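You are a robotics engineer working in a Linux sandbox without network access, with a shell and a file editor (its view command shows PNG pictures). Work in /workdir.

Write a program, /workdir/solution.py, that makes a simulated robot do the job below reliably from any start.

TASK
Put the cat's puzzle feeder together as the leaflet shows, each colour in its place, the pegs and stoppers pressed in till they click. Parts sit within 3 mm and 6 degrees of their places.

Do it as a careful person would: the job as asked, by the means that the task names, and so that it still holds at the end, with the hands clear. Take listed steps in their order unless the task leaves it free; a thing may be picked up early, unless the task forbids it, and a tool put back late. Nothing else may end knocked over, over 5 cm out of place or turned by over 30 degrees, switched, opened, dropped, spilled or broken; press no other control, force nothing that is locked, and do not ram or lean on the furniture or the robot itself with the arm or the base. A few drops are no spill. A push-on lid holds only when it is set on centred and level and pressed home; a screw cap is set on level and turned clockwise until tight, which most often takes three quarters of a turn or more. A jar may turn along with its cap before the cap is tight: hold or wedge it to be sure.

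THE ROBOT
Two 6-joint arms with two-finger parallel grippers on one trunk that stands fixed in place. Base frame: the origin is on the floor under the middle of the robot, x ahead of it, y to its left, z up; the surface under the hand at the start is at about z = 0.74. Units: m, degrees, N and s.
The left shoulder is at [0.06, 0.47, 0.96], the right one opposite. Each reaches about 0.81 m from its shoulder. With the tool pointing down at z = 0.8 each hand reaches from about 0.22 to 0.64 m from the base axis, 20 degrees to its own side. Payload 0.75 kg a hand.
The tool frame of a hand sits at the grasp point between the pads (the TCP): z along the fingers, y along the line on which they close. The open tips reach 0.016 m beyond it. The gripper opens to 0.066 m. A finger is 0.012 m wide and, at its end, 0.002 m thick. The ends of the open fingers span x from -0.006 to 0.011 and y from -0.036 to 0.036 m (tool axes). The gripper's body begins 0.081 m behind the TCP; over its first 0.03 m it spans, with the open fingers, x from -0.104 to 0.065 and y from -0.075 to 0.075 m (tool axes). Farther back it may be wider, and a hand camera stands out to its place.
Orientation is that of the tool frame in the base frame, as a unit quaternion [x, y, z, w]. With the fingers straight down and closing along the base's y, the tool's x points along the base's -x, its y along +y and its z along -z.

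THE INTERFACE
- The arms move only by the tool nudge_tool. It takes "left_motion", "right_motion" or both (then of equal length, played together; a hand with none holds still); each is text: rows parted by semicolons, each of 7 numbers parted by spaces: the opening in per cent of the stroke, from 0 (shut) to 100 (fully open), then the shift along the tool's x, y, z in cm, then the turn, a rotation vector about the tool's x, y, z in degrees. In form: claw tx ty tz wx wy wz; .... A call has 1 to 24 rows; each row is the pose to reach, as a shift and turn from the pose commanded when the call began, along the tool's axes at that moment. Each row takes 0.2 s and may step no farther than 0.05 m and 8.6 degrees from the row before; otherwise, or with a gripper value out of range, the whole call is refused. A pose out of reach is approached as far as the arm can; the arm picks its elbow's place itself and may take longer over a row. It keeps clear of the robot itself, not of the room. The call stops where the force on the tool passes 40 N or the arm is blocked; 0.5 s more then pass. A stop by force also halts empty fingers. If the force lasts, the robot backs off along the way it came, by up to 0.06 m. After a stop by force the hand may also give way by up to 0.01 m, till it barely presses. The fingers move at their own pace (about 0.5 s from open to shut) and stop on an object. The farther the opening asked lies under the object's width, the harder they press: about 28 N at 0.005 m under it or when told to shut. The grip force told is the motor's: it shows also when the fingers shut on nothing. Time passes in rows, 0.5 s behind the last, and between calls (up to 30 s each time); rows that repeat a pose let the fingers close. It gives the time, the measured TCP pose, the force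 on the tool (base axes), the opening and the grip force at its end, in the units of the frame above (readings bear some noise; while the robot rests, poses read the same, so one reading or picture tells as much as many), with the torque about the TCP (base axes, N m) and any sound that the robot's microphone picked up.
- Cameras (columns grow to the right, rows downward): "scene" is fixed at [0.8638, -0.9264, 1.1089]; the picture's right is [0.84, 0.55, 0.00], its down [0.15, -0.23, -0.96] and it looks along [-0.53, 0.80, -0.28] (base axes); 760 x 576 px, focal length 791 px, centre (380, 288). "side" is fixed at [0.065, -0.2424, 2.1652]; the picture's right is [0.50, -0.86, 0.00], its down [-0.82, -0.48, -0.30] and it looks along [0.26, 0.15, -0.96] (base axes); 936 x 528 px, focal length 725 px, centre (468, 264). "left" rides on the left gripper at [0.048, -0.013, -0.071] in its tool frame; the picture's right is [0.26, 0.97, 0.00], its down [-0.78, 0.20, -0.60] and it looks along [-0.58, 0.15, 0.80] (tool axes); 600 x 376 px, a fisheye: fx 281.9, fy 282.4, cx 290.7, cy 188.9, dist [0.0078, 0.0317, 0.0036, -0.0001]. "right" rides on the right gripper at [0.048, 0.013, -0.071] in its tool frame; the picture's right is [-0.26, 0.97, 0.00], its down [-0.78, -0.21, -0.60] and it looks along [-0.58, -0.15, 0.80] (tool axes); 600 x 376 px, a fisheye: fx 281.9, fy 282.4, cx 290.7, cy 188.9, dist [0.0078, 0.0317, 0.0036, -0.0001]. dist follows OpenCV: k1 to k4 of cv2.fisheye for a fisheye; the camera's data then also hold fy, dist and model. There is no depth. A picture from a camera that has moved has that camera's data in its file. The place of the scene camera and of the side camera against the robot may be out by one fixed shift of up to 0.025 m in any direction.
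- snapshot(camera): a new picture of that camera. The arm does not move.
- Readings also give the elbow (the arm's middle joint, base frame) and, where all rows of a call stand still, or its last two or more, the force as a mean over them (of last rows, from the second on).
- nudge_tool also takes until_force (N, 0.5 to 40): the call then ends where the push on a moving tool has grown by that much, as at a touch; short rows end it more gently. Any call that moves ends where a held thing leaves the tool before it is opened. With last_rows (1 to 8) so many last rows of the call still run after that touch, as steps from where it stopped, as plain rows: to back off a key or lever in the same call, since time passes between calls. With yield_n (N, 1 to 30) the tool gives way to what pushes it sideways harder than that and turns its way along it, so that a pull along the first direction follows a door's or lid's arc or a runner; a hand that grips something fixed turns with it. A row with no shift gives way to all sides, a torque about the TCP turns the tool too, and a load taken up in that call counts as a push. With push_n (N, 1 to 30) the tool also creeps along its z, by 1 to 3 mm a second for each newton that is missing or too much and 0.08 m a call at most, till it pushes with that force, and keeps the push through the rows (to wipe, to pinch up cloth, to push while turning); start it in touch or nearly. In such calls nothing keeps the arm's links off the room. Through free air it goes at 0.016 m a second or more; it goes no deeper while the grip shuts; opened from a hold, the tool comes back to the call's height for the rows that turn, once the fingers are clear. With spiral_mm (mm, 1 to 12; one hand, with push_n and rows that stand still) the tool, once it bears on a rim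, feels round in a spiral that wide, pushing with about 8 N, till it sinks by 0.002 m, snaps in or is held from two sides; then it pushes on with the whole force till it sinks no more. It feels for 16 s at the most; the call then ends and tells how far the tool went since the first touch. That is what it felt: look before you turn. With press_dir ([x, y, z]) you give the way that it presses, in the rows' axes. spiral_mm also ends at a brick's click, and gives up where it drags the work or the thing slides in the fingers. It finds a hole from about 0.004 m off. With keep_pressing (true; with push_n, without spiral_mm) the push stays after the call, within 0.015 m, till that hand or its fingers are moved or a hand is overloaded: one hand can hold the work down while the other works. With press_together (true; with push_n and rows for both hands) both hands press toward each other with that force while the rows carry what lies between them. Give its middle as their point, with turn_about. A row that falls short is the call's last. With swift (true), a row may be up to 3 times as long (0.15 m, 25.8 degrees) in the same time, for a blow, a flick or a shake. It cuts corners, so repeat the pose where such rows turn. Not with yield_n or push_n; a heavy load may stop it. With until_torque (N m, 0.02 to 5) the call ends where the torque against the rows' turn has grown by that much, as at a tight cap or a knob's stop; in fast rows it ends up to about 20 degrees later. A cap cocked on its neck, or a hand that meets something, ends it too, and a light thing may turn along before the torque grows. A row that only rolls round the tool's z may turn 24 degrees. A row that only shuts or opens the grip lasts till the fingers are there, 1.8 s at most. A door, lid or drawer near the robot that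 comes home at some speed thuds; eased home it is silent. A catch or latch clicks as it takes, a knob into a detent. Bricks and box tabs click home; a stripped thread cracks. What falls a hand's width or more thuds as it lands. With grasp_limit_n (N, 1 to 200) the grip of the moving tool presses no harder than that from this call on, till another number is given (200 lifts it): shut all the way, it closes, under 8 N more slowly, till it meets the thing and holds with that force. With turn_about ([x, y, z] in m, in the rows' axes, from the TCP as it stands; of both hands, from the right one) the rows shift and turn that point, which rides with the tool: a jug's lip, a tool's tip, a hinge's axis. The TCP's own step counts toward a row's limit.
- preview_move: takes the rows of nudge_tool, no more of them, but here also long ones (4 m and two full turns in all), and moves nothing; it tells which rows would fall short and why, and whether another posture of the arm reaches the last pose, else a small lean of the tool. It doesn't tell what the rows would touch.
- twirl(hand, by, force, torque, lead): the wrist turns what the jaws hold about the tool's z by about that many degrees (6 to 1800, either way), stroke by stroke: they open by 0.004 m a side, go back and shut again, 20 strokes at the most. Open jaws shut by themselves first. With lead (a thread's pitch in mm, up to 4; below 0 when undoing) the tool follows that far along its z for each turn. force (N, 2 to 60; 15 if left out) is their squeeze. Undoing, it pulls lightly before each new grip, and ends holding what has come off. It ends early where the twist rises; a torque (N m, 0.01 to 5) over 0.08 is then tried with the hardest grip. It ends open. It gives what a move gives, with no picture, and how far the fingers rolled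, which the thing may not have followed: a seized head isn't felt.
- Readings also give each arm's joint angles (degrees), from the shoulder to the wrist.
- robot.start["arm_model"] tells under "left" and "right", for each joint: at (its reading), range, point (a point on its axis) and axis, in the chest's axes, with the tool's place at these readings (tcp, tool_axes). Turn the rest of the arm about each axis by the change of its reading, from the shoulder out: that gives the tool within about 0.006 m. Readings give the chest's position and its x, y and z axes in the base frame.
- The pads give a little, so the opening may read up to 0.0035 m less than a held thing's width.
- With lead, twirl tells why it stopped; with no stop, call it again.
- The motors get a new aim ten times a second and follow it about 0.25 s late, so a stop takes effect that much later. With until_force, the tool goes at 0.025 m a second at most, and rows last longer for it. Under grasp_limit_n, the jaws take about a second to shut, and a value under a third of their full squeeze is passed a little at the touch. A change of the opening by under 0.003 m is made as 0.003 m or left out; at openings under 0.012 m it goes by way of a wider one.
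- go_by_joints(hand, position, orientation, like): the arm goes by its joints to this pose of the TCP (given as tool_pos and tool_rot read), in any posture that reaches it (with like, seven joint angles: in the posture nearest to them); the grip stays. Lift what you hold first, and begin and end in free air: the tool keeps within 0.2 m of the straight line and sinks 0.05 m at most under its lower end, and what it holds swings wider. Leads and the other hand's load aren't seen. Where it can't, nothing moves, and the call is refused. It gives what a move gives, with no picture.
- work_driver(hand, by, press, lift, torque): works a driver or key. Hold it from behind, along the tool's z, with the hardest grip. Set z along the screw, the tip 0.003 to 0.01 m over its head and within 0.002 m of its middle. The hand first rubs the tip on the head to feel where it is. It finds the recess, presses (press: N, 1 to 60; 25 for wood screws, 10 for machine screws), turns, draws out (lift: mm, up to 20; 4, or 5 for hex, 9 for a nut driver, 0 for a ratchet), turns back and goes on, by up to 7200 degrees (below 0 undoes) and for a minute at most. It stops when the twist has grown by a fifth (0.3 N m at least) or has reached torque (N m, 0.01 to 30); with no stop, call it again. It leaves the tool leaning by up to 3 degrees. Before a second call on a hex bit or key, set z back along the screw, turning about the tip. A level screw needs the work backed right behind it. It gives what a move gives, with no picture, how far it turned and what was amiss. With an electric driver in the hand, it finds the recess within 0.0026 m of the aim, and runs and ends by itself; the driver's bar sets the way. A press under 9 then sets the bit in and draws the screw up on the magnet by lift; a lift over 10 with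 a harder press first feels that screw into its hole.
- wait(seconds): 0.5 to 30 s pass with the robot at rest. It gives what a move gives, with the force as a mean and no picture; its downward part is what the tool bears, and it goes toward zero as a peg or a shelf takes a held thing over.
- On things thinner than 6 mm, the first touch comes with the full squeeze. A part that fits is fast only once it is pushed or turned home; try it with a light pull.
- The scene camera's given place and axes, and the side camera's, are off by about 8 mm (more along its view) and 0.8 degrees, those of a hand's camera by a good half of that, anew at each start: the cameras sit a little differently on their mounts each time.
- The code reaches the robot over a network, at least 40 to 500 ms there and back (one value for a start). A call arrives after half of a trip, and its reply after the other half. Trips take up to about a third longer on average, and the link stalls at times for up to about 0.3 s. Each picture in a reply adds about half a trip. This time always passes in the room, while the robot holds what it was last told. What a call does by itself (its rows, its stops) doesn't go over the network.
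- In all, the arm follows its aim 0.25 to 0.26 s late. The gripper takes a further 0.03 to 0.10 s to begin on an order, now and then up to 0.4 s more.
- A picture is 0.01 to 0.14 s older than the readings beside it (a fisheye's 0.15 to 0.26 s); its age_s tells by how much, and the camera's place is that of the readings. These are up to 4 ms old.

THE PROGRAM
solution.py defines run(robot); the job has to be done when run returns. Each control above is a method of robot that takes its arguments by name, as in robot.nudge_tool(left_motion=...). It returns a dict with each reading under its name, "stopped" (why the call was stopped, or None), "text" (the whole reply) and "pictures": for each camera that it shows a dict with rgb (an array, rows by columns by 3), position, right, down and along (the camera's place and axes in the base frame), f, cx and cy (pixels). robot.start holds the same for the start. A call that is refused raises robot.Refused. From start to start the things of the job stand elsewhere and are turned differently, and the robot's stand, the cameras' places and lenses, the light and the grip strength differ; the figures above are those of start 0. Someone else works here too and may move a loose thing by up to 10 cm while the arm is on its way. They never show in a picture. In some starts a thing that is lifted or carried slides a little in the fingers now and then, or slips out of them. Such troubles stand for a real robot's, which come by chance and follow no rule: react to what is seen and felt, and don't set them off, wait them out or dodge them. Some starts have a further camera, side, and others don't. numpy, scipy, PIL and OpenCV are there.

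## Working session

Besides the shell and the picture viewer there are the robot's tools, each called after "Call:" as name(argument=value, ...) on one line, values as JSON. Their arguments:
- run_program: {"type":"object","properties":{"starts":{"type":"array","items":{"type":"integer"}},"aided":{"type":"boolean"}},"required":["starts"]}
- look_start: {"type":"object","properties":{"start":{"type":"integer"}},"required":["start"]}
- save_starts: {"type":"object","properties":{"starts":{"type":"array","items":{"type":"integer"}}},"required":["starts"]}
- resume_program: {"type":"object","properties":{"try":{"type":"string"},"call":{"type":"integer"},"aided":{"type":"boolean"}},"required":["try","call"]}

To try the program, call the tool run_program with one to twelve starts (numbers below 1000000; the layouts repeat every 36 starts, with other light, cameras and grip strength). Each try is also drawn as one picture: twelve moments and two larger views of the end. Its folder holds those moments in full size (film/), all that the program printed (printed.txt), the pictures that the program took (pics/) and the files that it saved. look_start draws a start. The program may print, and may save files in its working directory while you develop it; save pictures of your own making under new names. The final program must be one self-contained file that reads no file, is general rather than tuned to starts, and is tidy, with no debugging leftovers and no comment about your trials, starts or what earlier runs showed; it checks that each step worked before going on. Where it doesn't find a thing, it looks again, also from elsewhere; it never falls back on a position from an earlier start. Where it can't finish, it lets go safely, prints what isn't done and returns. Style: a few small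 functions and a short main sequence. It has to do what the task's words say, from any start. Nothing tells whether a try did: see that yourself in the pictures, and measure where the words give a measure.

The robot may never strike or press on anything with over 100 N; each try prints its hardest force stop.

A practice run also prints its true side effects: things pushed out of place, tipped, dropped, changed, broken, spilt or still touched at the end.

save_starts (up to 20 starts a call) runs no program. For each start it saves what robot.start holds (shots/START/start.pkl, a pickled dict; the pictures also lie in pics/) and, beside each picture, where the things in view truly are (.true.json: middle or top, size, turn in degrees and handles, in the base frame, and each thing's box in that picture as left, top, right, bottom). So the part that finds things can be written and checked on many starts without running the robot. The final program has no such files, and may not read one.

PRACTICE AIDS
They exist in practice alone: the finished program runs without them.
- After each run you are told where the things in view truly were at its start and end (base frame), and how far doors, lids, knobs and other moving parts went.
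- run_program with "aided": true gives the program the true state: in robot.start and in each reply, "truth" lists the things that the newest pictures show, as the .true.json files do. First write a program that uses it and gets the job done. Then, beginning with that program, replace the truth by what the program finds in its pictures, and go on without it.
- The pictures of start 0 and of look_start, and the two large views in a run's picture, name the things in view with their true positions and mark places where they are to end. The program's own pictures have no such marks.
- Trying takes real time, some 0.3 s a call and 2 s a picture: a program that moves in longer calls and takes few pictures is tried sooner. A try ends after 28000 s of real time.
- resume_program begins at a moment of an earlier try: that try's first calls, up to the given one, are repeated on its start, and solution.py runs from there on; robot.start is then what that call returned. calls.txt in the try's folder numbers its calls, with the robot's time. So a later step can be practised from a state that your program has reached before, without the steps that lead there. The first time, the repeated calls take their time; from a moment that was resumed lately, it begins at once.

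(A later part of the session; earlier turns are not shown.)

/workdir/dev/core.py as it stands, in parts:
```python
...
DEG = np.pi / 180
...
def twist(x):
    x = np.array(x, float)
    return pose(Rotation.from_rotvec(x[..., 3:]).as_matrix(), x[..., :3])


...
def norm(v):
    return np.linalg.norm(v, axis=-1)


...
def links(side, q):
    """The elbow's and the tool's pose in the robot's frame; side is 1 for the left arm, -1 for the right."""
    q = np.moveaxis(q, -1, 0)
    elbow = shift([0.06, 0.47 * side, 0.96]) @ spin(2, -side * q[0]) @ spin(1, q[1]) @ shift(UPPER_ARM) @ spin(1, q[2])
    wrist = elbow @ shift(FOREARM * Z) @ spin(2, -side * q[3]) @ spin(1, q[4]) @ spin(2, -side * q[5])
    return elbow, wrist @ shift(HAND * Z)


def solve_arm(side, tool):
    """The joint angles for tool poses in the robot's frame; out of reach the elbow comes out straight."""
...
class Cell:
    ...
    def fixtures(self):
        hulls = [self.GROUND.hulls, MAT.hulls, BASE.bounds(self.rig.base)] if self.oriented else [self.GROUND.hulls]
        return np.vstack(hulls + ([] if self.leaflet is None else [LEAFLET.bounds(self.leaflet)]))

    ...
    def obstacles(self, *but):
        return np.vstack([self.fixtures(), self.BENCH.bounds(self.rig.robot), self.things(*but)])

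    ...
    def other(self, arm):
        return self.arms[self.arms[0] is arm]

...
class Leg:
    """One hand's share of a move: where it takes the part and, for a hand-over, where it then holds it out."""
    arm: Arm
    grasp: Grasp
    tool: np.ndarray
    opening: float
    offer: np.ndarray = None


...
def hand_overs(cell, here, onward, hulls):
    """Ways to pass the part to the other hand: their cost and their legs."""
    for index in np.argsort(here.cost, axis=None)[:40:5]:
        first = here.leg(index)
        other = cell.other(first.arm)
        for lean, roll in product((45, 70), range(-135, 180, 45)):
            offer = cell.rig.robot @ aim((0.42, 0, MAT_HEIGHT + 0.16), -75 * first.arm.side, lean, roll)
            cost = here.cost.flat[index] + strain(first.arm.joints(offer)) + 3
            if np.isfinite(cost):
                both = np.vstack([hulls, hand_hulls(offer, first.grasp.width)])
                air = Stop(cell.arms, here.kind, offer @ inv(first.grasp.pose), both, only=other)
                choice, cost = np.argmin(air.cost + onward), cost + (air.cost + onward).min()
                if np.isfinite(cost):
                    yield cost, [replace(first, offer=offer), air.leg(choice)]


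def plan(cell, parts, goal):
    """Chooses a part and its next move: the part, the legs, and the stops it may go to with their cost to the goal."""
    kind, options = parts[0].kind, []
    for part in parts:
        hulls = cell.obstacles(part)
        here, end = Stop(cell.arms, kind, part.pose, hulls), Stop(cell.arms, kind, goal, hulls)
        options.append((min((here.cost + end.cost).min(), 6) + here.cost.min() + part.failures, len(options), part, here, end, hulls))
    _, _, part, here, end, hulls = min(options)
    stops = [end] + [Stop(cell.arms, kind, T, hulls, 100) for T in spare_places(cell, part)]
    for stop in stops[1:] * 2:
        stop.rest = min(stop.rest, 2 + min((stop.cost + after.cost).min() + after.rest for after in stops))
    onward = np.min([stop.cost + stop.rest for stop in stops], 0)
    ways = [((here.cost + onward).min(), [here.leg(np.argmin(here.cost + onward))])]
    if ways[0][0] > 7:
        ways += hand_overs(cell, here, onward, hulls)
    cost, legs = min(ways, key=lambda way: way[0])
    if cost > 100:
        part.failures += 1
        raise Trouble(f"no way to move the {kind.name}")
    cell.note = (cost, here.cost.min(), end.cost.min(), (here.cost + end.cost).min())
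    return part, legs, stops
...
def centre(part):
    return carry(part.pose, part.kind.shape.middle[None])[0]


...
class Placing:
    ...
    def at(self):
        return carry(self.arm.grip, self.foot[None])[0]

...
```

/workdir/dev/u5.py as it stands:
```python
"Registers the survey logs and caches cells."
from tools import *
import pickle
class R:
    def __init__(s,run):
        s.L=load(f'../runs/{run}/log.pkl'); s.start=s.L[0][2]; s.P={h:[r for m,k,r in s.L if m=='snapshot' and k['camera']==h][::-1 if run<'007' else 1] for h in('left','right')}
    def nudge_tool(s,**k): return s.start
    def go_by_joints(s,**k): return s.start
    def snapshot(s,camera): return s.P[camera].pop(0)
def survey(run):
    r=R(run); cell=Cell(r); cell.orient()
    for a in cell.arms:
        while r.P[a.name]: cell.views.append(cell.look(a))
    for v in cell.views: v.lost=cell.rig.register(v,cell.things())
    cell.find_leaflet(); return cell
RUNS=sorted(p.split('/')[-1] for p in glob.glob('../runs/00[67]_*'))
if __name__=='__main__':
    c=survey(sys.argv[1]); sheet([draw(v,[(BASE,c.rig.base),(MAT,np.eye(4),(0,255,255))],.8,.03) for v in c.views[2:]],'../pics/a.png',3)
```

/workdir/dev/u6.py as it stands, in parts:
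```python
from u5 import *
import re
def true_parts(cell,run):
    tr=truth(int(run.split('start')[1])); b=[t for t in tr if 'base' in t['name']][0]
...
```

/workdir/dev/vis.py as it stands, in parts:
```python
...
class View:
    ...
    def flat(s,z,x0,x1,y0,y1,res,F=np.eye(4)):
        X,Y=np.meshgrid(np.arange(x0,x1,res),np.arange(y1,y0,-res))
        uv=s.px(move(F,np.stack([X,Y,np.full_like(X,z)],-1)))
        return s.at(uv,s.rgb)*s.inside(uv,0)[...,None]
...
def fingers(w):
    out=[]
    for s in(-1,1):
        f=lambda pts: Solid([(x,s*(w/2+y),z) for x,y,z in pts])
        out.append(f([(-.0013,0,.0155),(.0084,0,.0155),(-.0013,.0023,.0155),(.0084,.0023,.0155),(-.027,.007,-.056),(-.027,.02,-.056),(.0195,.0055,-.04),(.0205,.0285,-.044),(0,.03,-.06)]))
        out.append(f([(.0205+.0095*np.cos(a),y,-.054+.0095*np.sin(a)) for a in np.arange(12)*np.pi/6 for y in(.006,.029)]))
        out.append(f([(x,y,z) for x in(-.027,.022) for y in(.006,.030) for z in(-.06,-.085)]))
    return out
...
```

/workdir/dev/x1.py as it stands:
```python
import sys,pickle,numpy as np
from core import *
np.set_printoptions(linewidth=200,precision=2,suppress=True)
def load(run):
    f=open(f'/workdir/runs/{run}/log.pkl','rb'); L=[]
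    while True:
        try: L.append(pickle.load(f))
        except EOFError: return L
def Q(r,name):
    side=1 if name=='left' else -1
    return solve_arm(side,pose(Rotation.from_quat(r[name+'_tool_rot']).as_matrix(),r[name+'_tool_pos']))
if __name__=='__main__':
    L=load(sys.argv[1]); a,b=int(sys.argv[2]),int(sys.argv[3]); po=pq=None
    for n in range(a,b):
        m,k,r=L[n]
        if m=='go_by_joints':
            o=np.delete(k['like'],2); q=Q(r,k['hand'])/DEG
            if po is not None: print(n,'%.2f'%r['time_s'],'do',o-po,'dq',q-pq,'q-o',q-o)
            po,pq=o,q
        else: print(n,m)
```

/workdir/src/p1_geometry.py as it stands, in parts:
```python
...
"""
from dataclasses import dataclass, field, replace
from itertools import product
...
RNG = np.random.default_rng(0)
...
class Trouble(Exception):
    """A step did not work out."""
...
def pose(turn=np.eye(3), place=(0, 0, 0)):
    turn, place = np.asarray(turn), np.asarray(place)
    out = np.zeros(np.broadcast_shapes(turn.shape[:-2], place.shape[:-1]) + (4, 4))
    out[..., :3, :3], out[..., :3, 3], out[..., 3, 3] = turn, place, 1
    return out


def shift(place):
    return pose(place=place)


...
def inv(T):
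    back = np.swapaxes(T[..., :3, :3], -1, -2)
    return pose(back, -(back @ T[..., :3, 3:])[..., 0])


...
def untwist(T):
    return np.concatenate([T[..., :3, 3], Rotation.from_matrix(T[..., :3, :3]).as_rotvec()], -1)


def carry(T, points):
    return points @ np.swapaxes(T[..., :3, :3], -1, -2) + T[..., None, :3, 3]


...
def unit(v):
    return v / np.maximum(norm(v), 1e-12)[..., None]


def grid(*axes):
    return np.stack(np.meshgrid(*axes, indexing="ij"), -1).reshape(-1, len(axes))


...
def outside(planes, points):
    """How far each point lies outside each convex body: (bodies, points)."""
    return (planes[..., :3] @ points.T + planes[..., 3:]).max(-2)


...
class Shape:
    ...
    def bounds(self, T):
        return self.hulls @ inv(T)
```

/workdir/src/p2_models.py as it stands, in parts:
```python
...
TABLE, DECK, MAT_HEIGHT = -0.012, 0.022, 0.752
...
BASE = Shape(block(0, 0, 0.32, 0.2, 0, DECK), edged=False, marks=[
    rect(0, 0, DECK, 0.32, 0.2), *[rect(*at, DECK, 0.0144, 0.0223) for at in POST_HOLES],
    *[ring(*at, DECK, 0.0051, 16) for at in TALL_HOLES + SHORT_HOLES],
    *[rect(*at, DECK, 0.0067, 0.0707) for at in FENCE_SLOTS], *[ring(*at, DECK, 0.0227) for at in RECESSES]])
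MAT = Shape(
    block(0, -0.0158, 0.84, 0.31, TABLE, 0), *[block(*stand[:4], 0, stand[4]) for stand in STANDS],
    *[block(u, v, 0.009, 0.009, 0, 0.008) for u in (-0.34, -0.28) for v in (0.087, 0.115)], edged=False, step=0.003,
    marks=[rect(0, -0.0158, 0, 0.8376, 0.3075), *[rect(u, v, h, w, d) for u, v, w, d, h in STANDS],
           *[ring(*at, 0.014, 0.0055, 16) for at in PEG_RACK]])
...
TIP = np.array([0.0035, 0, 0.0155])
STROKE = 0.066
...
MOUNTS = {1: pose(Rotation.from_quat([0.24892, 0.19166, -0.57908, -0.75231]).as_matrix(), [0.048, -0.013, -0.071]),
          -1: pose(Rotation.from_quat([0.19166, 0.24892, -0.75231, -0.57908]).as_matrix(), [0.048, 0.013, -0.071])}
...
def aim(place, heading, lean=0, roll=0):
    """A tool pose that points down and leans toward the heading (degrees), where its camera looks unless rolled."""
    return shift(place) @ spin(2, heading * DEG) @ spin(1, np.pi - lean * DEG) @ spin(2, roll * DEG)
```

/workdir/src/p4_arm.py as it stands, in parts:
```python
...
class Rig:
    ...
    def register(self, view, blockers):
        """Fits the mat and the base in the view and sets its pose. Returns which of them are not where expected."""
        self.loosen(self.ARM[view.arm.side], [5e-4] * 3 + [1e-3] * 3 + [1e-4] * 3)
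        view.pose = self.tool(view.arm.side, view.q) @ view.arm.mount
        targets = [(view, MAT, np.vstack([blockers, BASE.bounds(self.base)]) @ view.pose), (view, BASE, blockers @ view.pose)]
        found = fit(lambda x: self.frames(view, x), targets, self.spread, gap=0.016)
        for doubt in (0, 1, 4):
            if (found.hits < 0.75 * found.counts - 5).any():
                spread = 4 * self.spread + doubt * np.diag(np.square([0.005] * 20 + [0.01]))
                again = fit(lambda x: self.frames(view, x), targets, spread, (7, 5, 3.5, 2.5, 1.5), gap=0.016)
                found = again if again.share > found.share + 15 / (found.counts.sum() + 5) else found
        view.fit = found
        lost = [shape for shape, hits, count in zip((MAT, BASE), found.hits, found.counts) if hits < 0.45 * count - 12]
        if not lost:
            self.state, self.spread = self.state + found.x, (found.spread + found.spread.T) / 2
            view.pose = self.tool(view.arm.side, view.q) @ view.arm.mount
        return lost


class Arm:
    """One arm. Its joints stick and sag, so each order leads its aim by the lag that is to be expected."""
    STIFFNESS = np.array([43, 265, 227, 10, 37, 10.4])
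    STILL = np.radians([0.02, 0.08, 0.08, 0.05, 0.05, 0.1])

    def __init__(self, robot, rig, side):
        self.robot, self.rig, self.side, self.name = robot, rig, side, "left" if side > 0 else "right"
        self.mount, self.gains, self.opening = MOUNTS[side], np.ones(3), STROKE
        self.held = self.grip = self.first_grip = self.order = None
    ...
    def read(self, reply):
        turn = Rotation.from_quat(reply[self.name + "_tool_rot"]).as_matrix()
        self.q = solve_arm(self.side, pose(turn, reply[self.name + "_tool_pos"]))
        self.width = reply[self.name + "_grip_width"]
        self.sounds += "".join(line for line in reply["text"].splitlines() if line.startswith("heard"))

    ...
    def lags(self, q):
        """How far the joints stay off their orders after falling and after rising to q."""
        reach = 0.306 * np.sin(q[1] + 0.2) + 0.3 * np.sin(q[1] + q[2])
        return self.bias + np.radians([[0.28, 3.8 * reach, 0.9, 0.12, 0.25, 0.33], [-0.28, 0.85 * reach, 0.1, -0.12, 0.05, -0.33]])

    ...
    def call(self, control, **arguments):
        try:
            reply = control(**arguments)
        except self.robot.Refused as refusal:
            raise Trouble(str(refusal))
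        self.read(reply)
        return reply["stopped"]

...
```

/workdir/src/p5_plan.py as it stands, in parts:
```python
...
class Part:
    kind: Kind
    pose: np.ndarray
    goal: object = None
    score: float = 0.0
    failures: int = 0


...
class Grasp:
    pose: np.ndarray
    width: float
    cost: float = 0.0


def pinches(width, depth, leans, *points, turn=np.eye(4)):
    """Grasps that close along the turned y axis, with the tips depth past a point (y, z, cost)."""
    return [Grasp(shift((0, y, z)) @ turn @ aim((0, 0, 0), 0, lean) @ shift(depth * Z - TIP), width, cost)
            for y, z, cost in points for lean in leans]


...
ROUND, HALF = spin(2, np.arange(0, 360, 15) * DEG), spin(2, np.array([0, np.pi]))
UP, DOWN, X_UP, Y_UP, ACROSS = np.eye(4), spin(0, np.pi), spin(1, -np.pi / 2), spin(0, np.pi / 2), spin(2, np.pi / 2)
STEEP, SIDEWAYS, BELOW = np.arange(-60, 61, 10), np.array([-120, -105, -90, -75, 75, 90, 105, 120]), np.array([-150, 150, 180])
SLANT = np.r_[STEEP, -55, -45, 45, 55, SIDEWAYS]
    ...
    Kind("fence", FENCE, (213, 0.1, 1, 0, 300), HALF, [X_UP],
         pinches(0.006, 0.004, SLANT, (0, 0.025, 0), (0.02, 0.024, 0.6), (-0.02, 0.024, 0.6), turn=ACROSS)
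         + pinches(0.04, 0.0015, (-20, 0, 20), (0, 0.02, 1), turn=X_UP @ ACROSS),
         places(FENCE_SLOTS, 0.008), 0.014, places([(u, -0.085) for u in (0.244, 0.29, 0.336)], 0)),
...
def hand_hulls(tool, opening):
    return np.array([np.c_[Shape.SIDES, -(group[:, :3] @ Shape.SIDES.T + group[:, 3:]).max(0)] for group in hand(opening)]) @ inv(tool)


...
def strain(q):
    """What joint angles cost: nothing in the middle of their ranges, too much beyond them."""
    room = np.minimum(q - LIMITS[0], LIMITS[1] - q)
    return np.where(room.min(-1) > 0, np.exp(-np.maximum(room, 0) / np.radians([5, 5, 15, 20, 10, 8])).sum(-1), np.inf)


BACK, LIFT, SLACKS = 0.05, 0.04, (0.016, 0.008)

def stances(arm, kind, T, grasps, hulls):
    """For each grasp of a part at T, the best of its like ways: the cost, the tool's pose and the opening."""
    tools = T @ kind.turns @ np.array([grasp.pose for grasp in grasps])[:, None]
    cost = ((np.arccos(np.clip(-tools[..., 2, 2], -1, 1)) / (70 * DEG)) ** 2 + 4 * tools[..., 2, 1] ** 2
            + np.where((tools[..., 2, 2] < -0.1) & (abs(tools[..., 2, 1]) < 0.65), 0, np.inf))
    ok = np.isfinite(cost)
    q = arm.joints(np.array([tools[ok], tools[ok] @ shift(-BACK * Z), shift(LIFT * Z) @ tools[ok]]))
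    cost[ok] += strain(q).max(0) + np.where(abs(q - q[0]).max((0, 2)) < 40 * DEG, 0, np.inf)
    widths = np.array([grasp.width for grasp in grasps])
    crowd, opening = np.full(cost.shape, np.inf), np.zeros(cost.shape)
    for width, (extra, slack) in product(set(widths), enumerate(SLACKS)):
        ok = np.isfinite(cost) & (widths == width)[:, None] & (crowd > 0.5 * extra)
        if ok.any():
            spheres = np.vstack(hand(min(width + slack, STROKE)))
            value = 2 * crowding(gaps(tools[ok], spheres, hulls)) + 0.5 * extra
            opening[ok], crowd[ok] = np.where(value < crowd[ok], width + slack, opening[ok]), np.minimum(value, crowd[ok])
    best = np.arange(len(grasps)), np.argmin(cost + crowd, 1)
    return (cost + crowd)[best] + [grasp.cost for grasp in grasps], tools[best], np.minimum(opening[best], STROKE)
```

```bash
cd /workdir/dev; export OMP_NUM_THREADS=1; cat > x5.py <<'E'
from x1 import *
import glob
R=[]; S=[]
for run in ('009_start72','009_start75'):
    L=load(run)
    for n,(m,k,r) in enumerate(L):
        if m in('nudge_tool','go_by_joints'):
            for h in ('left','right'):
                if h+'_motion' in k or k.get('hand')==h:
                    q=Q(r,h)/DEG; F=np.array(r[h+'_contact_force']); R.append((q[2],norm(F[:2]),r[h+'_tool_pos'][2]))
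                    if r['stopped']: S.append('%s %d q2=%.0f q4=%.0f %s'%(run[-2:],n,q[2],q[4],str(r['stopped'])[:90]))
R=np.array(R)
for a,b in ((0,20),(20,25),(25,30),(30,35),(35,40),(40,50),(50,70),(70,180)):
    f=R[(R[:,0]>=a)&(R[:,0]<b),1]
    if len(f): print(a,b,len(f),np.percentile(f,[50,90,100]).round())
print(len(S)); print('\n'.join(S[::max(1,len(S)//22)]))
E
python x5.py
```

```text
0 20 3 [5. 8. 9.]
25 30 3 [24. 25. 25.]
30 35 1 [23. 23. 23.]
35 40 2 [22. 23. 23.]
40 50 220 [18. 22. 26.]
50 70 875 [14. 18. 22.]
70 180 3013 [ 9. 14. 26.]
22
72 231 q2=85 q4=53 stopped in row 4 (left hand): the held thing left the tool; the commanded pose is now the 
72 269 q2=80 q4=53 stopped in row 5 (left hand): the force on the tool passed its limit at 46 N (the readings
72 319 q2=41 q4=55 stopped in row 5 (right hand): the force on the tool passed its limit at 45 N (the reading
72 379 q2=61 q4=44 stopped in row 4 (left hand): the force on the tool passed its limit at 42 N (the readings
72 509 q2=78 q4=58 stopped in row 4 (right hand): the force on the tool passed its limit at 47 N (the reading
72 658 q2=77 q4=57 stopped in row 4 (right hand): the held thing left the tool; the commanded pose is now the
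72 834 q2=87 q4=61 stopped in row 4 (right hand): the held thing left the tool; the commanded pose is now the
72 1000 q2=88 q4=72 stopped in row 4 (right hand): the force on the tool passed its limit at 40 N (the reading
72 1184 q2=91 q4=49 stopped in row 4 (right hand): the force on the tool passed its limit at 40 N (the reading
72 1345 q2=88 q4=85 stopped in row 4 (right hand): the force on the tool passed its limit at 41 N (the reading
72 1471 q2=108 q4=57 stopped in row 4 (right hand): the force on the tool passed its limit at 47 N (the reading
72 1585 q2=109 q4=12 stopped in row 4 (right hand): the force on the tool passed its limit at 40 N (the reading
72 1646 q2=107 q4=15 stopped in row 4 (right hand): the force on the tool passed its limit at 40 N (the reading
72 1655 q2=118 q4=44 stopped in row 3 (right hand): the force on the tool passed its limit at 40 N (the reading
72 1692 q2=115 q4=50 stopped in row 3 (right hand): the force on the tool passed its limit at 50 N (the reading
72 2147 q2=96 q4=50 stopped in row 3 (right hand): the force on the tool passed its limit at 40 N (the reading
72 2555 q2=43 q4=68 stopped in row 2 (left hand): the force on the tool passed its limit at 40 N (the readings
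75 254 q2=71 q4=49 stopped in row 5 (left hand): the force on the tool passed its limit at 44 N (the readings
75 579 q2=77 q4=31 stopped in row 4 (right hand): the force on the tool passed its limit at 40 N (the reading
75 1138 q2=96 q4=80 stopped in row 4 (right hand): the force on the tool passed its limit at 48 N (the reading
75 1469 q2=80 q4=44 stopped in row 1 (right hand): the force on the tool passed its limit at 43 N (the reading
75 2820 q2=116 q4=37 stopped in row 2 (left hand): the held thing left the tool; the commanded pose is now the 
```

```bash
cd /workdir/dev; export OMP_NUM_THREADS=1; python - <<'E'
from x1 import *
L=load('009_start72')
for n in (231,269,319,379,509,658,834,1000):
    m,k,r=L[n]; h='left' if 'left_motion' in k else 'right'; rows=k[h+'_motion'].split(';')
    p=[x for x in L[n-3:n] if x[0]!='snapshot'][-1][2]
    print(n,len(rows),'last',np.array(rows[-1].split(),float).round(1),'z',p[h+'_tool_pos'][2],'->',r[h+'_tool_pos'][2],'w',p[h+'_grip_width'],r[h+'_grip_width'],'F',p[h+'_contact_force'],r[h+'_contact_force'],[l for l in r['text'].split('\n') if 'heard' in l]); 
print(L[269][2]['stopped']); print(L[231][2]['stopped'])
E
grep -B7 -A1 -E "^ *(231|269|319|509|658) +TEXT" ../runs/009_start72/trace.txt | cut -c1-110
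```

```text
231 4 last [ 0.  -2.4  0.4  0.  -1.1 -4.2  1. ] z 0.8575 -> 0.7852 w 0.0211 0.0 F [3.8, 0.1, 29.1] [-1.2, -0.1, 0.3] []
269 5 last [ 0.   2.2 -0.9  0.4  2.   4.2  2.1] z 0.8636 -> 0.8652 w 0.0208 0.0208 F [11.4, -8.1, 34.9] [-1.0, -1.3, 0.0] []
319 5 last [ 0.  -2.5 -0.3  0.8  0.6 -4.8 -2.1] z 0.8514 -> 0.8522 w 0.0208 0.0201 F [3.9, 6.2, 32.0] [7.8, 7.8, -0.8] []
379 4 last [ 0.   2.1 -0.4  0.7  0.8  3.8  2.2] z 0.8552 -> 0.8561 w 0.0211 0.0211 F [0.8, -4.8, 29.4] [-2.7, 1.6, 0.6] []
509 4 last [ 0.   2.1  0.8  0.4 -1.8  4.2 -2.1] z 0.7988 -> 0.7981 w 0.0164 0.0164 F [5.7, 1.7, 28.7] [5.9, 2.9, -2.4] []
658 4 last [ 0.   2.1  0.7  0.4 -1.5  4.1 -1.6] z 0.8241 -> 0.7969 w 0.0167 0.0 F [0.3, 4.5, 27.9] [-0.9, -0.1, 0.4] []
834 4 last [ 0.   1.9  0.8  0.4 -1.9  3.9 -0.9] z 0.8226 -> 0.7977 w 0.0167 0.0 F [6.4, 8.2, 28.0] [4.8, 1.9, -0.3] []
1000 4 last [ 0.   0.2 -0.7  0.2  0.4 -0.1 -1.8] z 0.8462 -> 0.847 w 0.0164 0.0164 F [1.1, 13.2, 34.6] [3.1, 1.9, -1.1] []
stopped in row 5 (left hand): the force on the tool passed its limit at 46 N (the readings are from after the stop); the commanded pose is now the measured one
stopped in row 4 (left hand): the held thing left the tool; the commanded pose is now the measured one
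 227      at [-0.7  0.6 -5.8] [ 0.3  0.1 -0. ] F [ 0.6 -0.2  4.1]
 228    TEXT left joints allow a turn about the tool's z of: [240.0, -100.0]
 228      at [ -4.8   0.7 -14.3] [ 1.4  1.2 -0.8] F [-2.1  1.4 10. ]
 229    TEXT left joints allow a turn about the tool's z of: [240.0, -100.0]
 229      at [ -7.2  -0.3 -15.4] [ 2.7  3.2 -2.2] F [-3.4  0.8 18. ]
 230    TEXT left joints allow a turn about the tool's z of: [240.0, -110.0]
 230      at [-13.3   0.7 -18.5] [ 5.3  5.7 -4. ] F [ 3.8  0.1 29.1]
 231    TEXT left joints allow a turn about the tool's z of: [240.0, -100.0] | stopped in row 4 (left hand): t
 232 TROUBLE stopped in row 4 (left hand): the held thing left the tool; the commanded pose is now the measure
--
 265      at [ -6.7   7.  -17.4] [ 2.   1.7 -0.3] F [ 0.9 -0.8  6. ]
 266    TEXT left joints allow a turn about the tool's z of: [50.0, -290.0]
 266      at [-13.5   8.7 -19.7] [ 3.4  4.  -0.8] F [16.9 -7.6 15. ]
 267    TEXT left joints allow a turn about the tool's z of: [50.0, -290.0]
 267      at [-17.1   8.8 -20. ] [ 5.2  5.8 -2.1] F [ 8.  -5.5 26.5]
 268    TEXT left joints allow a turn about the tool's z of: [50.0, -290.0]
 268      at [-19.9   8.5 -19.9] [ 7.3  8.  -3.5] F [11.4 -8.1 34.9]
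 269    TEXT left joints allow a turn about the tool's z of: [50.0, -290.0] | stops so far: 1, the hardest at 
 270    TEXT stops so far: 1, the hardest at 46 N
--
 315      at [ 0.1  2.3 -4.9] [ 1.6 -0.4  0.8] F [-9.9 -6.4 14.3]
 316    TEXT right joints allow a turn about the tool's z of: [70.0, -270.0] | stops so far: 1, the hardest at
 316      at [ 2.1  0.2 -5.9] [ 4.6 -2.7  2.2] F [ 3.8  6.3 21. ]
 317    TEXT right joints allow a turn about the tool's z of: [70.0, -270.0] | stops so far: 1, the hardest at
 317      at [ 7.3  1.1 -8.9] [ 6.5 -5.7  3.2] F [-7.5 -3.5 30.7]
 318    TEXT right joints allow a turn about the tool's z of: [70.0, -270.0] | stops so far: 1, the hardest at
 318      at [ 17.3   4.5 -29. ] [ 9.5 -9.9  4.7] F [ 3.9  6.2 32. ]
 319    TEXT right joints allow a turn about the tool's z of: [70.0, -270.0] | stops so far: 2, the hardest at
 320    TEXT stops so far: 2, the hardest at 46 N
--
 505      at [-1.8  0.5 -0.5] [1.1 0.2 0.9] F [-9.4 -3.1 21.5]
 506    TEXT right joints allow a turn about the tool's z of: [290.0, -50.0] | stops so far: 3, the hardest at
 506      at [ 33.7   2.8 -38.5] [ 1.2 -5.9  1.6] F [ 4.  -4.5 11.9]
 507    TEXT right joints allow a turn about the tool's z of: [290.0, -50.0] | stops so far: 3, the hardest at
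 507      at [ 35.2   2.7 -37.6] [ 3.2 -7.9  2.9] F [12.4  1.2 18.9]
 508    TEXT right joints allow a turn about the tool's z of: [290.0, -50.0] | stops so far: 3, the hardest at
 508      at [ 36.4   3.3 -36.8] [ 4.7 -9.9  4.5] F [ 5.7  1.7 28.7]
 509    TEXT right joints allow a turn about the tool's z of: [290.0, -50.0] | stops so far: 4, the hardest at
 510    TEXT stops so far: 4, the hardest at 47 N
--
 654      at [-0.1  0.7 -3.5] [ 0.1 -0.  -0. ] F [-1.7 -1.5  5.8]
 655    TEXT right joints allow a turn about the tool's z of: [280.0, -60.0] | heard: snap | stops so far: 4, 
 655      at [  1.2   0.1 -12.8] [ 1.  -1.   1.2] F [-3.6 -0.8 11.1]
 656    TEXT right joints allow a turn about the tool's z of: [290.0, -60.0] | stops so far: 4, the hardest at
 656      at [  3.    0.5 -12.9] [ 3.2 -2.8  2.7] F [ 9.1  7.5 18.2]
 657    TEXT right joints allow a turn about the tool's z of: [280.0, -60.0] | stops so far: 4, the hardest at
 657      at [  7.7   0.9 -14.5] [ 4.7 -5.2  4.1] F [ 0.3  4.5 27.9]
 658    TEXT right joints allow a turn about the tool's z of: [280.0, -60.0] | stops so far: 4, the hardest at
 659    TEXT stops so far: 4, the hardest at 47 N
```

```bash
cd /workdir/dev; export OMP_NUM_THREADS=1; cat > x6.py <<'E'
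from x1 import *
for st in (108,111,144,147,72,75):
    L=load(f'013_start{st}'); A=[];B=[]
    for n,(m,k,r) in enumerate(L):
        if m=='go_by_joints' and n>45:
            h=k['hand']; side=1 if h=='left' else -1; o=np.delete(k['like'],2)*DEG; q=Q(r,h)
            T=links(side,q+1e-6*np.eye(7,6,-1))[1]; Jv=(T[1:,:3,3]-T[0,:3,3])/1e-6; Jw=Rotation.from_matrix(T[1:,:3,:3]@T[0,:3,:3].T).as_rotvec()/1e-6
            A.append(Jv@r[h+'_contact_force']+Jw@r[h+'_wrist_torque']); B.append(q-o)
    A=np.array(A);B=np.array(B)
    print(st,' | '.join('K %.1f r%.2f sd %.2f off %.2f'%(1/np.polyfit(A[:,j],B[:,j],1)[0],np.corrcoef(A[:,j],B[:,j])[0,1],np.std(B[:,j]-np.polyval(np.polyfit(A[:,j],B[:,j],1),A[:,j]))/DEG,np.polyfit(A[:,j],B[:,j],1)[1]/DEG) for j in range(6)))
E
python x6.py
```

```text
108 K 459.4 r0.23 sd 0.36 off 0.07 | K 477.3 r0.36 sd 0.82 off 1.11 | K 393.6 r0.83 sd 0.34 off 0.45 | K 737.2 r0.09 sd 0.24 off -0.13 | K -1926.4 r-0.24 sd 0.32 off 0.15 | K 19.8 r0.78 sd 0.23 off 0.03
111 K 290.2 r0.35 sd 0.30 off -0.01 | K 359.7 r0.45 sd 0.61 off 0.93 | K 384.2 r0.90 sd 0.21 off 0.42 | K 368.1 r0.16 sd 0.25 off -0.16 | K -1906.6 r-0.22 sd 0.25 off 0.09 | K 19.0 r0.76 sd 0.25 off 0.08
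144 K 96.3 r0.83 sd 0.20 off 0.03 | K 337.5 r0.50 sd 0.41 off 0.66 | K 366.1 r0.92 sd 0.16 off 0.31 | K 103.8 r0.49 sd 0.25 off -0.06 | K -12460.3 r-0.03 sd 0.20 off 0.12 | K 25.4 r0.69 sd 0.23 off 0.01
147 K 110.7 r0.80 sd 0.24 off 0.01 | K 327.3 r0.44 sd 0.58 off 0.86 | K 436.7 r0.86 sd 0.20 off 0.37 | K 65.0 r0.61 sd 0.28 off -0.04 | K -3560.6 r-0.12 sd 0.23 off 0.10 | K 28.9 r0.53 sd 0.26 off 0.03
72 K 241.6 r0.35 sd 0.34 off -0.04 | K 374.2 r0.37 sd 0.54 off 0.82 | K 347.8 r0.90 sd 0.20 off 0.36 | K -640.3 r-0.11 sd 0.24 off 0.14 | K -1646.5 r-0.23 sd 0.25 off 0.09 | K 16.7 r0.76 sd 0.23 off -0.07
75 K 101.8 r0.72 sd 0.22 off -0.00 | K 553.7 r0.26 sd 0.63 off 0.83 | K 390.3 r0.88 sd 0.23 off 0.35 | K 722.7 r0.09 sd 0.15 off 0.02 | K -1766.7 r-0.18 sd 0.34 off 0.08 | K 23.9 r0.79 sd 0.19 off -0.00
```

```bash
cd /workdir/dev; export OMP_NUM_THREADS=1; cat > x7.py <<'E'
from x1 import *
L=load('009_start72')
for a,b in ((653,657),(829,833),(264,268),(374,378)):
    h='left' if 'left_motion' in L[b][1] else 'right'; side=1 if h=='left' else -1
    while L[a][0]=='snapshot': a-=1
    q0=Q(L[a][2],h); C=links(side,q0)[1]; print(a,h,(q0/DEG).round())
    for n in range(a+1,b+1):
        m,k,r=L[n]
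        if m!='nudge_tool': continue
        row=np.array(k[h+'_motion'].split(';')[-1].split(),float)[1:]/np.repeat([100,1/DEG],3); C=C@twist(row); o=solve_arm(side,C); q=Q(r,h)
        T=links(side,q+1e-6*np.eye(7,6,-1))[1]; Jv=(T[1:,:3,3]-T[0,:3,3])/1e-6; Jw=Rotation.from_matrix(T[1:,:3,:3]@T[0,:3,:3].T).as_rotvec()/1e-6
        F=np.array(r[h+'_contact_force']); tau=Jv@F+Jw@r[h+'_wrist_torque']
        print('  ',n,'do',((o-q0)/DEG).round(1),'dq',((q-q0)/DEG).round(1),'K',(tau/(q-o)).round(),'Fz %.0f'%F[2],'tau',tau.round(1))
E
python x7.py
```

```text
653 right [  22.   48.   78.   75.   59. -111.]
   654 do [-0.   2.5  0.   0.7 -0.4 -0.9] dq [-0.   0.5  0.1  0.6 -0.3 -1. ] K [  176.    86. -1152.  -218.   599.  -261.] Fz 6 tau [ 0.  -2.9 -1.   0.5  0.9  0. ]
   655 do [-0.   4.   0.2 -2.  -1.1 -1.9] dq [ 0.1  1.4 -0.4 -0.5 -0.5 -2. ] K [301. 130. 210.  51. 154. -85.] Fz 11 tau [ 0.8 -5.7 -2.2  1.4  1.6  0.1]
   656 do [-0.2  4.7  0.6 -6.6 -1.8 -2. ] dq [ 0.5  0.8 -0.4 -2.8 -1.3 -2.7] K [  4. 173. 474.  61.  23. -16.] Fz 18 tau [  0.1 -11.7  -8.5   4.1   0.2   0.2]
   657 do [ -0.    5.4   1.1 -11.1  -2.5  -1.2] dq [ 0.8  0.3 -0.5 -5.9 -2.  -2.2] K [145. 178. 321.  48. 232.   3.] Fz 28 tau [  2.1 -16.1  -9.    4.3   2.3  -0. ]
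829 right [  12.   44.   88.   75.   64. -121.]
   830 do [-0.   2.6 -0.1  0.4 -0.6 -0.9] dq [-0.1  0.7 -0.1  0.3 -0.2 -0.7] K [ -15.   83. 1554. -370.  175.   12.] Fz 6 tau [ 0.  -2.7 -0.7  0.4  1.   0. ]
   831 do [ 0.1  4.1 -0.  -2.3 -1.5 -1.8] dq [ 0.2  1.4 -0.4 -0.5 -1.  -1.6] K [184. 102. 328.  47. 154. -15.] Fz 9 tau [ 0.4 -4.8 -2.4  1.5  1.3 -0.1]
   832 do [-0.7  4.8  0.3 -6.8 -2.5 -1.8] dq [ 0.4  1.2 -0.9 -3.  -1.2 -1.7] K [ 92. 161. 291.  57.  79.  68.] Fz 19 tau [  1.8 -10.2  -6.3   3.7   1.8   0.1]
   833 do [ -0.7   5.5   0.7 -11.2  -3.5  -1.7] dq [ 0.6  0.5 -0.9 -5.7 -2.1 -1.9] K [ 81. 177. 350.  56.  90.   8.] Fz 28 tau [  1.9 -15.5  -9.8   5.3   2.1  -0. ]
264 left [  26.   45.   82.   87.   56. -120.]
   265 do [-0.1  1.7  0.1 -3.1 -1.  -1.1] dq [-0.7  1.4 -1.3 -2.  -0.6 -0.8] K [  4. 873.  97.  59.  78.  -5.] Fz 6 tau [-0.  -3.8 -2.4  1.1  0.5 -0. ]
   266 do [-0.   2.4  1.7 -8.  -2.  -0.4] dq [-0.9  0.7 -1.2 -4.9 -1.5 -0.2] K [ 206.  353.  193.   77. -169.   63.] Fz 15 tau [ -3.3 -10.5  -9.8   4.1  -1.3   0.2]
   267 do [ -0.    3.2   2.2 -13.   -2.9  -1. ] dq [-0.9  0.2 -1.3 -7.6 -1.8 -0.2] K [ 57. 304. 176.  55.  52.  42.] Fz 26 tau [ -0.9 -16.1 -11.    5.1   1.    0.6]
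   268 do [ -0.    4.    2.8 -17.9  -3.9  -0.9] dq [ -0.7  -0.6  -1.5 -10.8  -2.5  -0.1] K [103. 269. 204.  55.  31.  46.] Fz 35 tau [ -1.2 -21.4 -15.    6.8   0.7   0.7]
374 left [ 37.  51.  61.  60.  45. -83.]
   375 do [ 0.   1.4  0.6 -2.1 -0.4 -1.2] dq [ 0.2  0.1 -0.3 -0.8  0.  -1.1] K [-15. 361. 263.  70.  20. 182.] Fz 12 tau [-0.  -7.8 -4.1  1.5  0.1  0.2]
   376 do [-0.7  2.3  1.2 -6.2 -0.5 -1.2] dq [ 0.6  0.3  0.1 -4.  -0.7 -1.2] K [   0.  325.  395.   64.  334. -148.] Fz 16 tau [  0.  -11.3  -7.6   2.5  -1.1   0.2]
   377 do [ -0.7   3.1   1.8 -10.4   0.1  -0.5] dq [ 0.8 -0.1  0.2 -6.6 -0.5 -0.9] K [ 28. 290. 403.  56. 186. -50.] Fz 24 tau [  0.7 -16.5 -11.2   3.7  -1.7   0.4]
   378 do [ -0.7   4.    2.3 -14.6   0.2  -1. ] dq [  1.2  -0.2   0.5 -10.3  -0.8  -0.9] K [ 44. 264. 361.  54.  69. 233.] Fz 29 tau [  1.5 -19.4 -11.9   4.   -1.2   0.5]
```

```bash
cd /workdir
python - <<'E'
import re
s=open('src/p1_geometry.py').read()
s=s.replace('from dataclasses import','import re\nfrom dataclasses import')
open('src/p1_geometry.py','w').write(s)
s=open('src/p2_models.py').read()
s=re.sub(r'SHEET = .*\n','',s)
open('src/p2_models.py','w').write(s)

s=open('src/p4_arm.py').read()
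a=s.index('class Arm:')
head=s[:a].replace("        view.fit = found\n","")
head=head.replace('''Returns which of them are not where expected."""''','''Returns whether both are where expected."""''')
head=head.replace('''        lost = [shape for shape, hits, count in zip((MAT, BASE), found.hits, found.counts) if hits < 0.45 * count - 12]
        if not lost:
            self.state, self.spread = self.state + found.x, (found.spread + found.spread.T) / 2
            view.pose = self.tool(view.arm.side, view.q) @ view.arm.mount
        return lost
''','''        if (found.hits < 0.45 * found.counts - 12).any():
            return False
        self.state, self.spread = self.state + found.x, (found.spread + found.spread.T) / 2
        view.pose = self.tool(view.arm.side, view.q) @ view.arm.mount
        return True
''')
open('src/p4_arm.py','w').write(head+'''class Link:
    """The robot's controls, with the newest readings and whether the last catch that was heard took hold."""

    def __init__(self, robot):
        self.robot, self.readings, self.latched = robot, robot.start, False

    def __call__(self, control, **arguments):
        try:
            reply = getattr(self.robot, control)(**arguments)
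        except self.robot.Refused as refusal:
            raise Trouble(str(refusal))
        self.readings = {**self.readings, **reply}
        for sound in re.findall(r"\\b(snap|click|pop)\\b", " ".join(re.findall("heard:.*", reply["text"]))):
            self.latched = sound != "pop"
        return reply


class Arm:
    """One arm. Its joints stick and sag, so each order leads its aim by the lag that is to be expected."""
    STIFFNESS = np.array([120, 265, 280, 58, 100, 20])
    STILL = np.radians([0.04, 0.08, 0.08, 0.05, 0.05, 0.1])

    def __init__(self, link, rig, side):
        self.link, self.rig, self.side, self.name = link, rig, side, "left" if side > 0 else "right"
        self.mount, self.gains, self.opening, self.bias = MOUNTS[side], np.ones(3), STROKE, np.zeros((2, 6))
        self.held = self.grip = self.first_grip = self.order = None

    @property
    def q(self):
        turn = Rotation.from_quat(self.link.readings[self.name + "_tool_rot"]).as_matrix()
        return solve_arm(self.side, pose(turn, self.link.readings[self.name + "_tool_pos"]))

    @property
    def width(self):
        return self.link.readings[self.name + "_grip_width"]

    def tool(self, q=None):
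        return self.rig.tool(self.side, self.q if q is None else q)

    def joints(self, tool):
        return self.rig.joints(self.side, tool)

    def hulls(self):
        return hand_hulls(self.tool(), self.width)

    def order_for(self, q, way=0):
        """The order that brings the joints to q when they come along this way."""
        reach = 0.306 * np.sin(q[1] + 0.2) + 0.3 * np.sin(q[1] + q[2])
        falling, rising = self.bias + np.radians([[0.28, 3.8 * reach, 0.9, 0.1, 0.12, 0.3], [-0.28, 0.85 * reach, 0.1, -0.12, -0.06, -0.26]])
        return q - (rising + falling + (rising - falling) * np.clip(way / self.STILL, -1, 1)) / 2

    def go(self, order):
        """Gives the joints one order. This lands more exactly than rows do."""
        T = links(self.side, order)[1]
        reply = self.link("go_by_joints", hand=self.name, position=T[:3, 3].tolist(),
                          orientation=Rotation.from_matrix(T[:3, :3]).as_quat().tolist(), like=np.insert(order / DEG, 2, 0).tolist())
        self.order = order
        return reply["stopped"]

    def anchor(self):
        """Gives the arm a known order for where it stands, since rows count from the last order."""
        self.go(self.order_for(self.q))

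    def unless(self, stopped):
        if stopped:
            self.anchor()
            raise Trouble(stopped)

    def nudge(self, rows, **options):
        claw = np.clip(100 * self.opening / STROKE, 0, 100)
        text = ";".join(" ".join(f"{v:.4f}" for v in (claw, *row)) for row in rows * np.repeat([100, 1 / DEG], 3))
        return self.link("nudge_tool", **{self.name + "_motion": text}, **options)["stopped"]

    def send(self, orders, opening=None):
        """Plays joint orders as rows, adding rows where a step is too long."""
        self.opening, path = self.opening if opening is None else opening, [self.order]
        for order in orders:
            poses = links(self.side, np.linspace(path[-1], order, 9))[1]
            steps = untwist(inv(poses[:-1]) @ poses[1:]) * 8
            rows = 1 + int(max(norm(steps[:, :3]).max() / 0.044, norm(steps[:, 3:]).max() / (7.8 * DEG)))
            path += list(np.linspace(path[-1], order, rows + 1)[1:])
        for some in np.array_split(np.array(path[1:]), 1 + (len(path) - 2) // 24):
            stopped = self.nudge(untwist(inv(links(self.side, self.order)[1]) @ links(self.side, some)[1]))
            self.order = some[-1]
            self.unless(stopped)

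    def follow(self, path, opening=None):
        """Moves through joint readings, after taking up the joints' play."""
        path = [self.q, *path]
        ways = np.diff(path, axis=0)
        orders = [self.order_for(q, way) for q, way in zip(path, [ways[0], *ways])]
        self.send(orders + orders[-1:], opening)

    def glide(self, tool):
        """Moves the tool in a straight line."""
        start = self.tool()
        self.follow(self.near(self.joints(start @ twist(np.linspace(0, 1, 4)[1:, None] * untwist(inv(start) @ tool)))))

    def near(self, q):
        if abs(q - self.q).max() > 60 * DEG:
            raise Trouble("the arm can't go straight there")
        return q

    def step(self, tool, push=0, at=TIP):
        """A short move to a pose, at which a point of the tool is to push straight down with that force."""
        q = self.near(self.joints(tool))
        heights = carry(self.tool(q + 1e-6 * np.eye(7, 6, -1)), at[None])[:, 0, 2]
        q = q - (heights[1:] - heights[0]) / 1e-6 * push / self.STIFFNESS
        self.unless(self.go(self.order_for(q, q - self.q)))

    def creep(self, tool):
        """A short move in free air, which teaches the lags."""
        way = self.joints(tool) - self.q
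        self.step(tool)
        error = np.clip(self.q - self.joints(tool), -0.4 * DEG, 0.4 * DEG) * [way < -2 * self.STILL, way > 2 * self.STILL]
        self.bias = np.clip(self.bias + [0.25, 0.25, 0.15, 0.1, 0.1, 0.1] * error, -0.6 * DEG, 0.6 * DEG)

    def press(self, tool, at, forces):
        """Presses ever harder till it clicks, and eases off."""
        for force in forces:
            if not self.link.latched:
                self.step(tool, force, at)
        self.anchor()

    def seek(self):
        """Feels round for the hole under the held part."""
        here, below = links(self.side, self.joints(shift([0 * Z, -0.01 * Z]) @ self.tool()))[1]
        way = unit((below - here)[:3, 3] @ links(self.side, self.order)[1][:3, :3])
        self.nudge(np.zeros((2, 6)), push_n=4, spiral_mm=4, press_dir=way.tolist())
        self.anchor()

    def squeeze(self, opening):
        self.send([self.order] * 3, opening)

    def let_go(self, opening):
        self.held = None
        self.squeeze(opening)
        self.glide(self.tool() @ shift(-BACK * Z))


''')

s=open('src/p5_plan.py').read()
s=s.replace("    score: float = 0.0\n    failures: int = 0\n","    score: float = 0.0\n")
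s=s.replace("    cost: float = 0.0\n\n\ndef pinches","    cost: float = 0.0\n    rough: bool = False\n\n\ndef pinches")
s=s.replace('''         pinches(0.006, 0.004, SLANT, (0, 0.025, 0), (0.02, 0.024, 0.6), (-0.02, 0.024, 0.6), turn=ACROSS)
''','''         pinches(0.006, 0.004, np.r_[-60:61:5, SIDEWAYS], (0, 0.025, 0), (0.02, 0.024, 0.6), (-0.02, 0.024, 0.6),
                 (0.028, 0.029, 1.2), (-0.028, 0.029, 1.2), turn=ACROSS)
''')
s=s.replace("BACK, LIFT, SLACKS = 0.05, 0.04, (0.016, 0.008)","BACK, LIFT = 0.05, 0.04\nSLACKS = [(0.016, 0), (0.008, 0.5), (0.004, 2)]")
s=s.replace("for width, (extra, slack) in product(set(widths), enumerate(SLACKS)):","for width, (slack, extra) in product(set(widths), SLACKS):")
s=s.replace("(crowd > 0.5 * extra)","(crowd > extra)").replace("hulls)) + 0.5 * extra","hulls)) + extra")
open('src/p5_plan.py','w').write(s)
E
cat > src/p7_route.py <<'E'
# ---------------------------------------------------------------- planning

@dataclass
class Leg:
    """One hand's share of a move: where it takes the part and, for a hand-over, where it then holds it out."""
    arm: Arm
    grasp: Grasp
    tool: np.ndarray
    opening: float
    offer: np.ndarray = None


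@dataclass(eq=False)
class Stop:
    """A pose of a part, which it enters from that height above. rest is the cost of getting from there to the goal."""
    pose: np.ndarray
    entry: float = 0.0
    rest: float = 100.0
    goal: object = None

    def rate(self, arms, kind, grasps, hulls, only=None):
        """Works out what it costs each arm to hold the part here by each grasp."""
        self.arms, self.grasps = arms, grasps
        self.ways = {arm: stances(arm, kind, self.pose, grasps, hulls) for arm in arms if only in (None, arm)}
        self.cost = np.array([self.ways[arm][0] if arm in self.ways else np.full(len(grasps), np.inf) for arm in arms])
        return self

    def leg(self, index):
        i, k = np.unravel_index(index, self.cost.shape)
        _, tools, openings = self.ways[self.arms[i]]
        return Leg(self.arms[i], self.grasps[k], tools[k], openings[k])


def clear_spots(cell, part):
    """Spots with room for the part, before each arm and between them."""
    spots = grid(np.arange(-0.52, 0.53, 0.01), np.arange(-0.14, 0.18, 0.01), [0.006])
    rim = outside(MAT.hulls[:1, :12], spots)[0]
    room = np.minimum(outside(np.vstack([cell.fixtures()[2:], cell.things(part)]), spots).min(0), abs(rim) + 0.01) - part.kind.shape.radius
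    spots[:, 2] = np.where(rim < 0, 0, TABLE)
    wishes = carry(cell.rig.robot, np.array([[0.45, y, MAT_HEIGHT] for y in (-0.4, 0, 0.4)]))
    return [spots[np.argmax(np.minimum(room, 0.05) * 5 - norm(spots - wish) - 9 * (room < 0.006))] for wish in wishes]


def grounded(shape, T, low=np.inf):
    """The pose T, moved so that the shape stands over the origin and nothing, nor the height low, is under it."""
    return shift(-min(low, carry(T, shape.corners)[:, 2].min()) * Z - carry(T, shape.middle[None])[0] * [1, 1, 0]) @ T


def spare_stops(cell, part):
    """Where the part may be put down for a while: in a free rack or on a clear spot."""
    kind, things = part.kind, cell.things(part)
    stops = [Stop(T, kind.entry) for T in kind.racks if (outside(things, carry(T, kind.shape.samples)) > 0).all()]
    for spot, up in product(clear_spots(cell, part), kind.ups[:2 if kind.turns is HALF else 1]):
        stops += [Stop(T) for T in shift(spot) @ ROUND[::24 if up is UP else 3] @ grounded(kind.shape, up)]
    return stops


def last_resorts(cell, arm):
    """Stops at which the hand can lay its part down, however that lies in the fingers."""
    hanging = grounded(arm.held.kind.shape, aim(0 * Z, 0, 15) @ arm.grip, -0.02)
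    return [Stop(T, rest=200) for spot in clear_spots(cell, arm.held) for T in shift(spot) @ ROUND[::3] @ hanging]


def rough_grasps(cell, part, hulls):
    """The best few shallow or skewed grasps, which only serve to get the part out of a tight spot."""
    skews = grid([0], [0], [0, -0.0025], [-0.3, 0, 0.3], [0], [-0.35, 0, 0.35])
    grasps = [Grasp(grasp.pose @ shift(TIP) @ twist(skew) @ shift(-TIP), grasp.width + 0.006 * norm(skew), grasp.cost + 2 + 3 * norm(skew), True)
              for grasp in part.kind.grasps for skew in skews]
    cost = Stop(part.pose).rate(cell.arms, part.kind, grasps, hulls).cost.min(0)
    return [grasps[i] for i in np.argsort(cost)[:12] if np.isfinite(cost[i])]


def chart(cell, part, goal, grasps, hulls):
    """The goal and the spare stops, rated, each with its cost to the goal."""
    stops = [Stop(cell.rig.base @ goal, part.kind.entry, 0, goal)] + spare_stops(cell, part)
    for stop in stops:
        stop.rate(cell.arms, part.kind, grasps, hulls)
    stops[0].cost[:, [grasp.rough for grasp in grasps]] = np.inf
    for stop in stops[1:] * 2:
        stop.rest = min(stop.rest, 2 + min((stop.cost + after.cost).min() + after.rest for after in stops))
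    return stops


def hand_overs(cell, kind, here, onward, hulls):
    """Ways to pass the part to the other hand: their cost and their legs."""
    firm = np.where([grasp.rough for grasp in here.grasps], np.inf, here.cost)
    for index in np.argsort(firm, axis=None)[:40:5]:
        first = here.leg(index)
        for lean, roll in product((45, 70), range(-135, 180, 45)):
            offer = cell.rig.robot @ aim((0.42, 0, MAT_HEIGHT + 0.16), -75 * first.arm.side, lean, roll)
            cost = firm.flat[index] + strain(first.arm.joints(offer)) + 3
            if np.isfinite(cost):
                both = np.vstack([hulls, hand_hulls(offer, first.grasp.width)])
                air = Stop(offer @ inv(first.grasp.pose)).rate(cell.arms, kind, here.grasps, both, cell.other(first.arm))
                total = cost + air.cost + np.where([grasp.rough for grasp in here.grasps], np.inf, onward)
                yield total.min(), [replace(first, offer=offer), air.leg(total.argmin())]


def choose(cell, parts, goal, doubt):
    """The part that is easiest to bring to the goal; one that lies on the base comes first."""
    def effort(part):
        here, end = (Stop(T).rate(cell.arms, part.kind, part.kind.grasps, cell.obstacles(part)).cost for T in (part.pose, cell.rig.base @ goal))
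        on_base = outside(BASE.bounds(cell.rig.base)[:, :12], centre(part)[None])[0, 0] < 0
        return min((here + end).min(), 6) + min(here.min(), 12) + 2 * doubt * RNG.exponential() - 50 * on_base
    return min(parts, key=effort)


def plan(cell, part, goal, doubt):
    """The legs of the part's next move and the stops that it may go to. With doubt, other grasps get their turn."""
    kind, hulls = part.kind, cell.obstacles(part)
    here = Stop(part.pose).rate(cell.arms, kind, kind.grasps, hulls)
    if here.cost.min() + doubt > 4:
        here.rate(cell.arms, kind, kind.grasps + rough_grasps(cell, part, hulls), hulls)
    here.cost += doubt * RNG.exponential(size=here.cost.shape)
    stops = chart(cell, part, goal, here.grasps, hulls)
    onward = np.min([stop.cost + stop.rest for stop in stops], 0)
    ways = [((here.cost + onward).min(), [here.leg(np.argmin(here.cost + onward))])]
    if ways[0][0] > 7:
        ways += hand_overs(cell, kind, here, onward, hulls)
    cost, legs = min(ways, key=lambda way: way[0])
    if cost > 100:
        raise Trouble(f"no way to move the {kind.name}")
    return legs, stops[legs[0].grasp.rough:]


E
cat dev/u6.py | head -30
```

```text
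from u5 import *
import re
def true_parts(cell,run):
    tr=truth(int(run.split('start')[1])); b=[t for t in tr if 'base' in t['name']][0]
    W=cell.rig.base@inv(flat_pose(b['centre'][0],b['centre'][1],b['yaw']*DEG,MAT_HEIGHT))
    return [(t['name'],carry(W,np.array([t['centre']]))[0],t) for t in tr if t is not b]
if __name__=='__main__':
  for run in RUNS:
    c=survey(run); c.robot=None
    for a in c.arms: a.robot=None; a.reply=None
    for v in c.views: v.maps={}
    pickle.dump(c,open(f'/tmp/cell_{run}.pkl','wb'))
```

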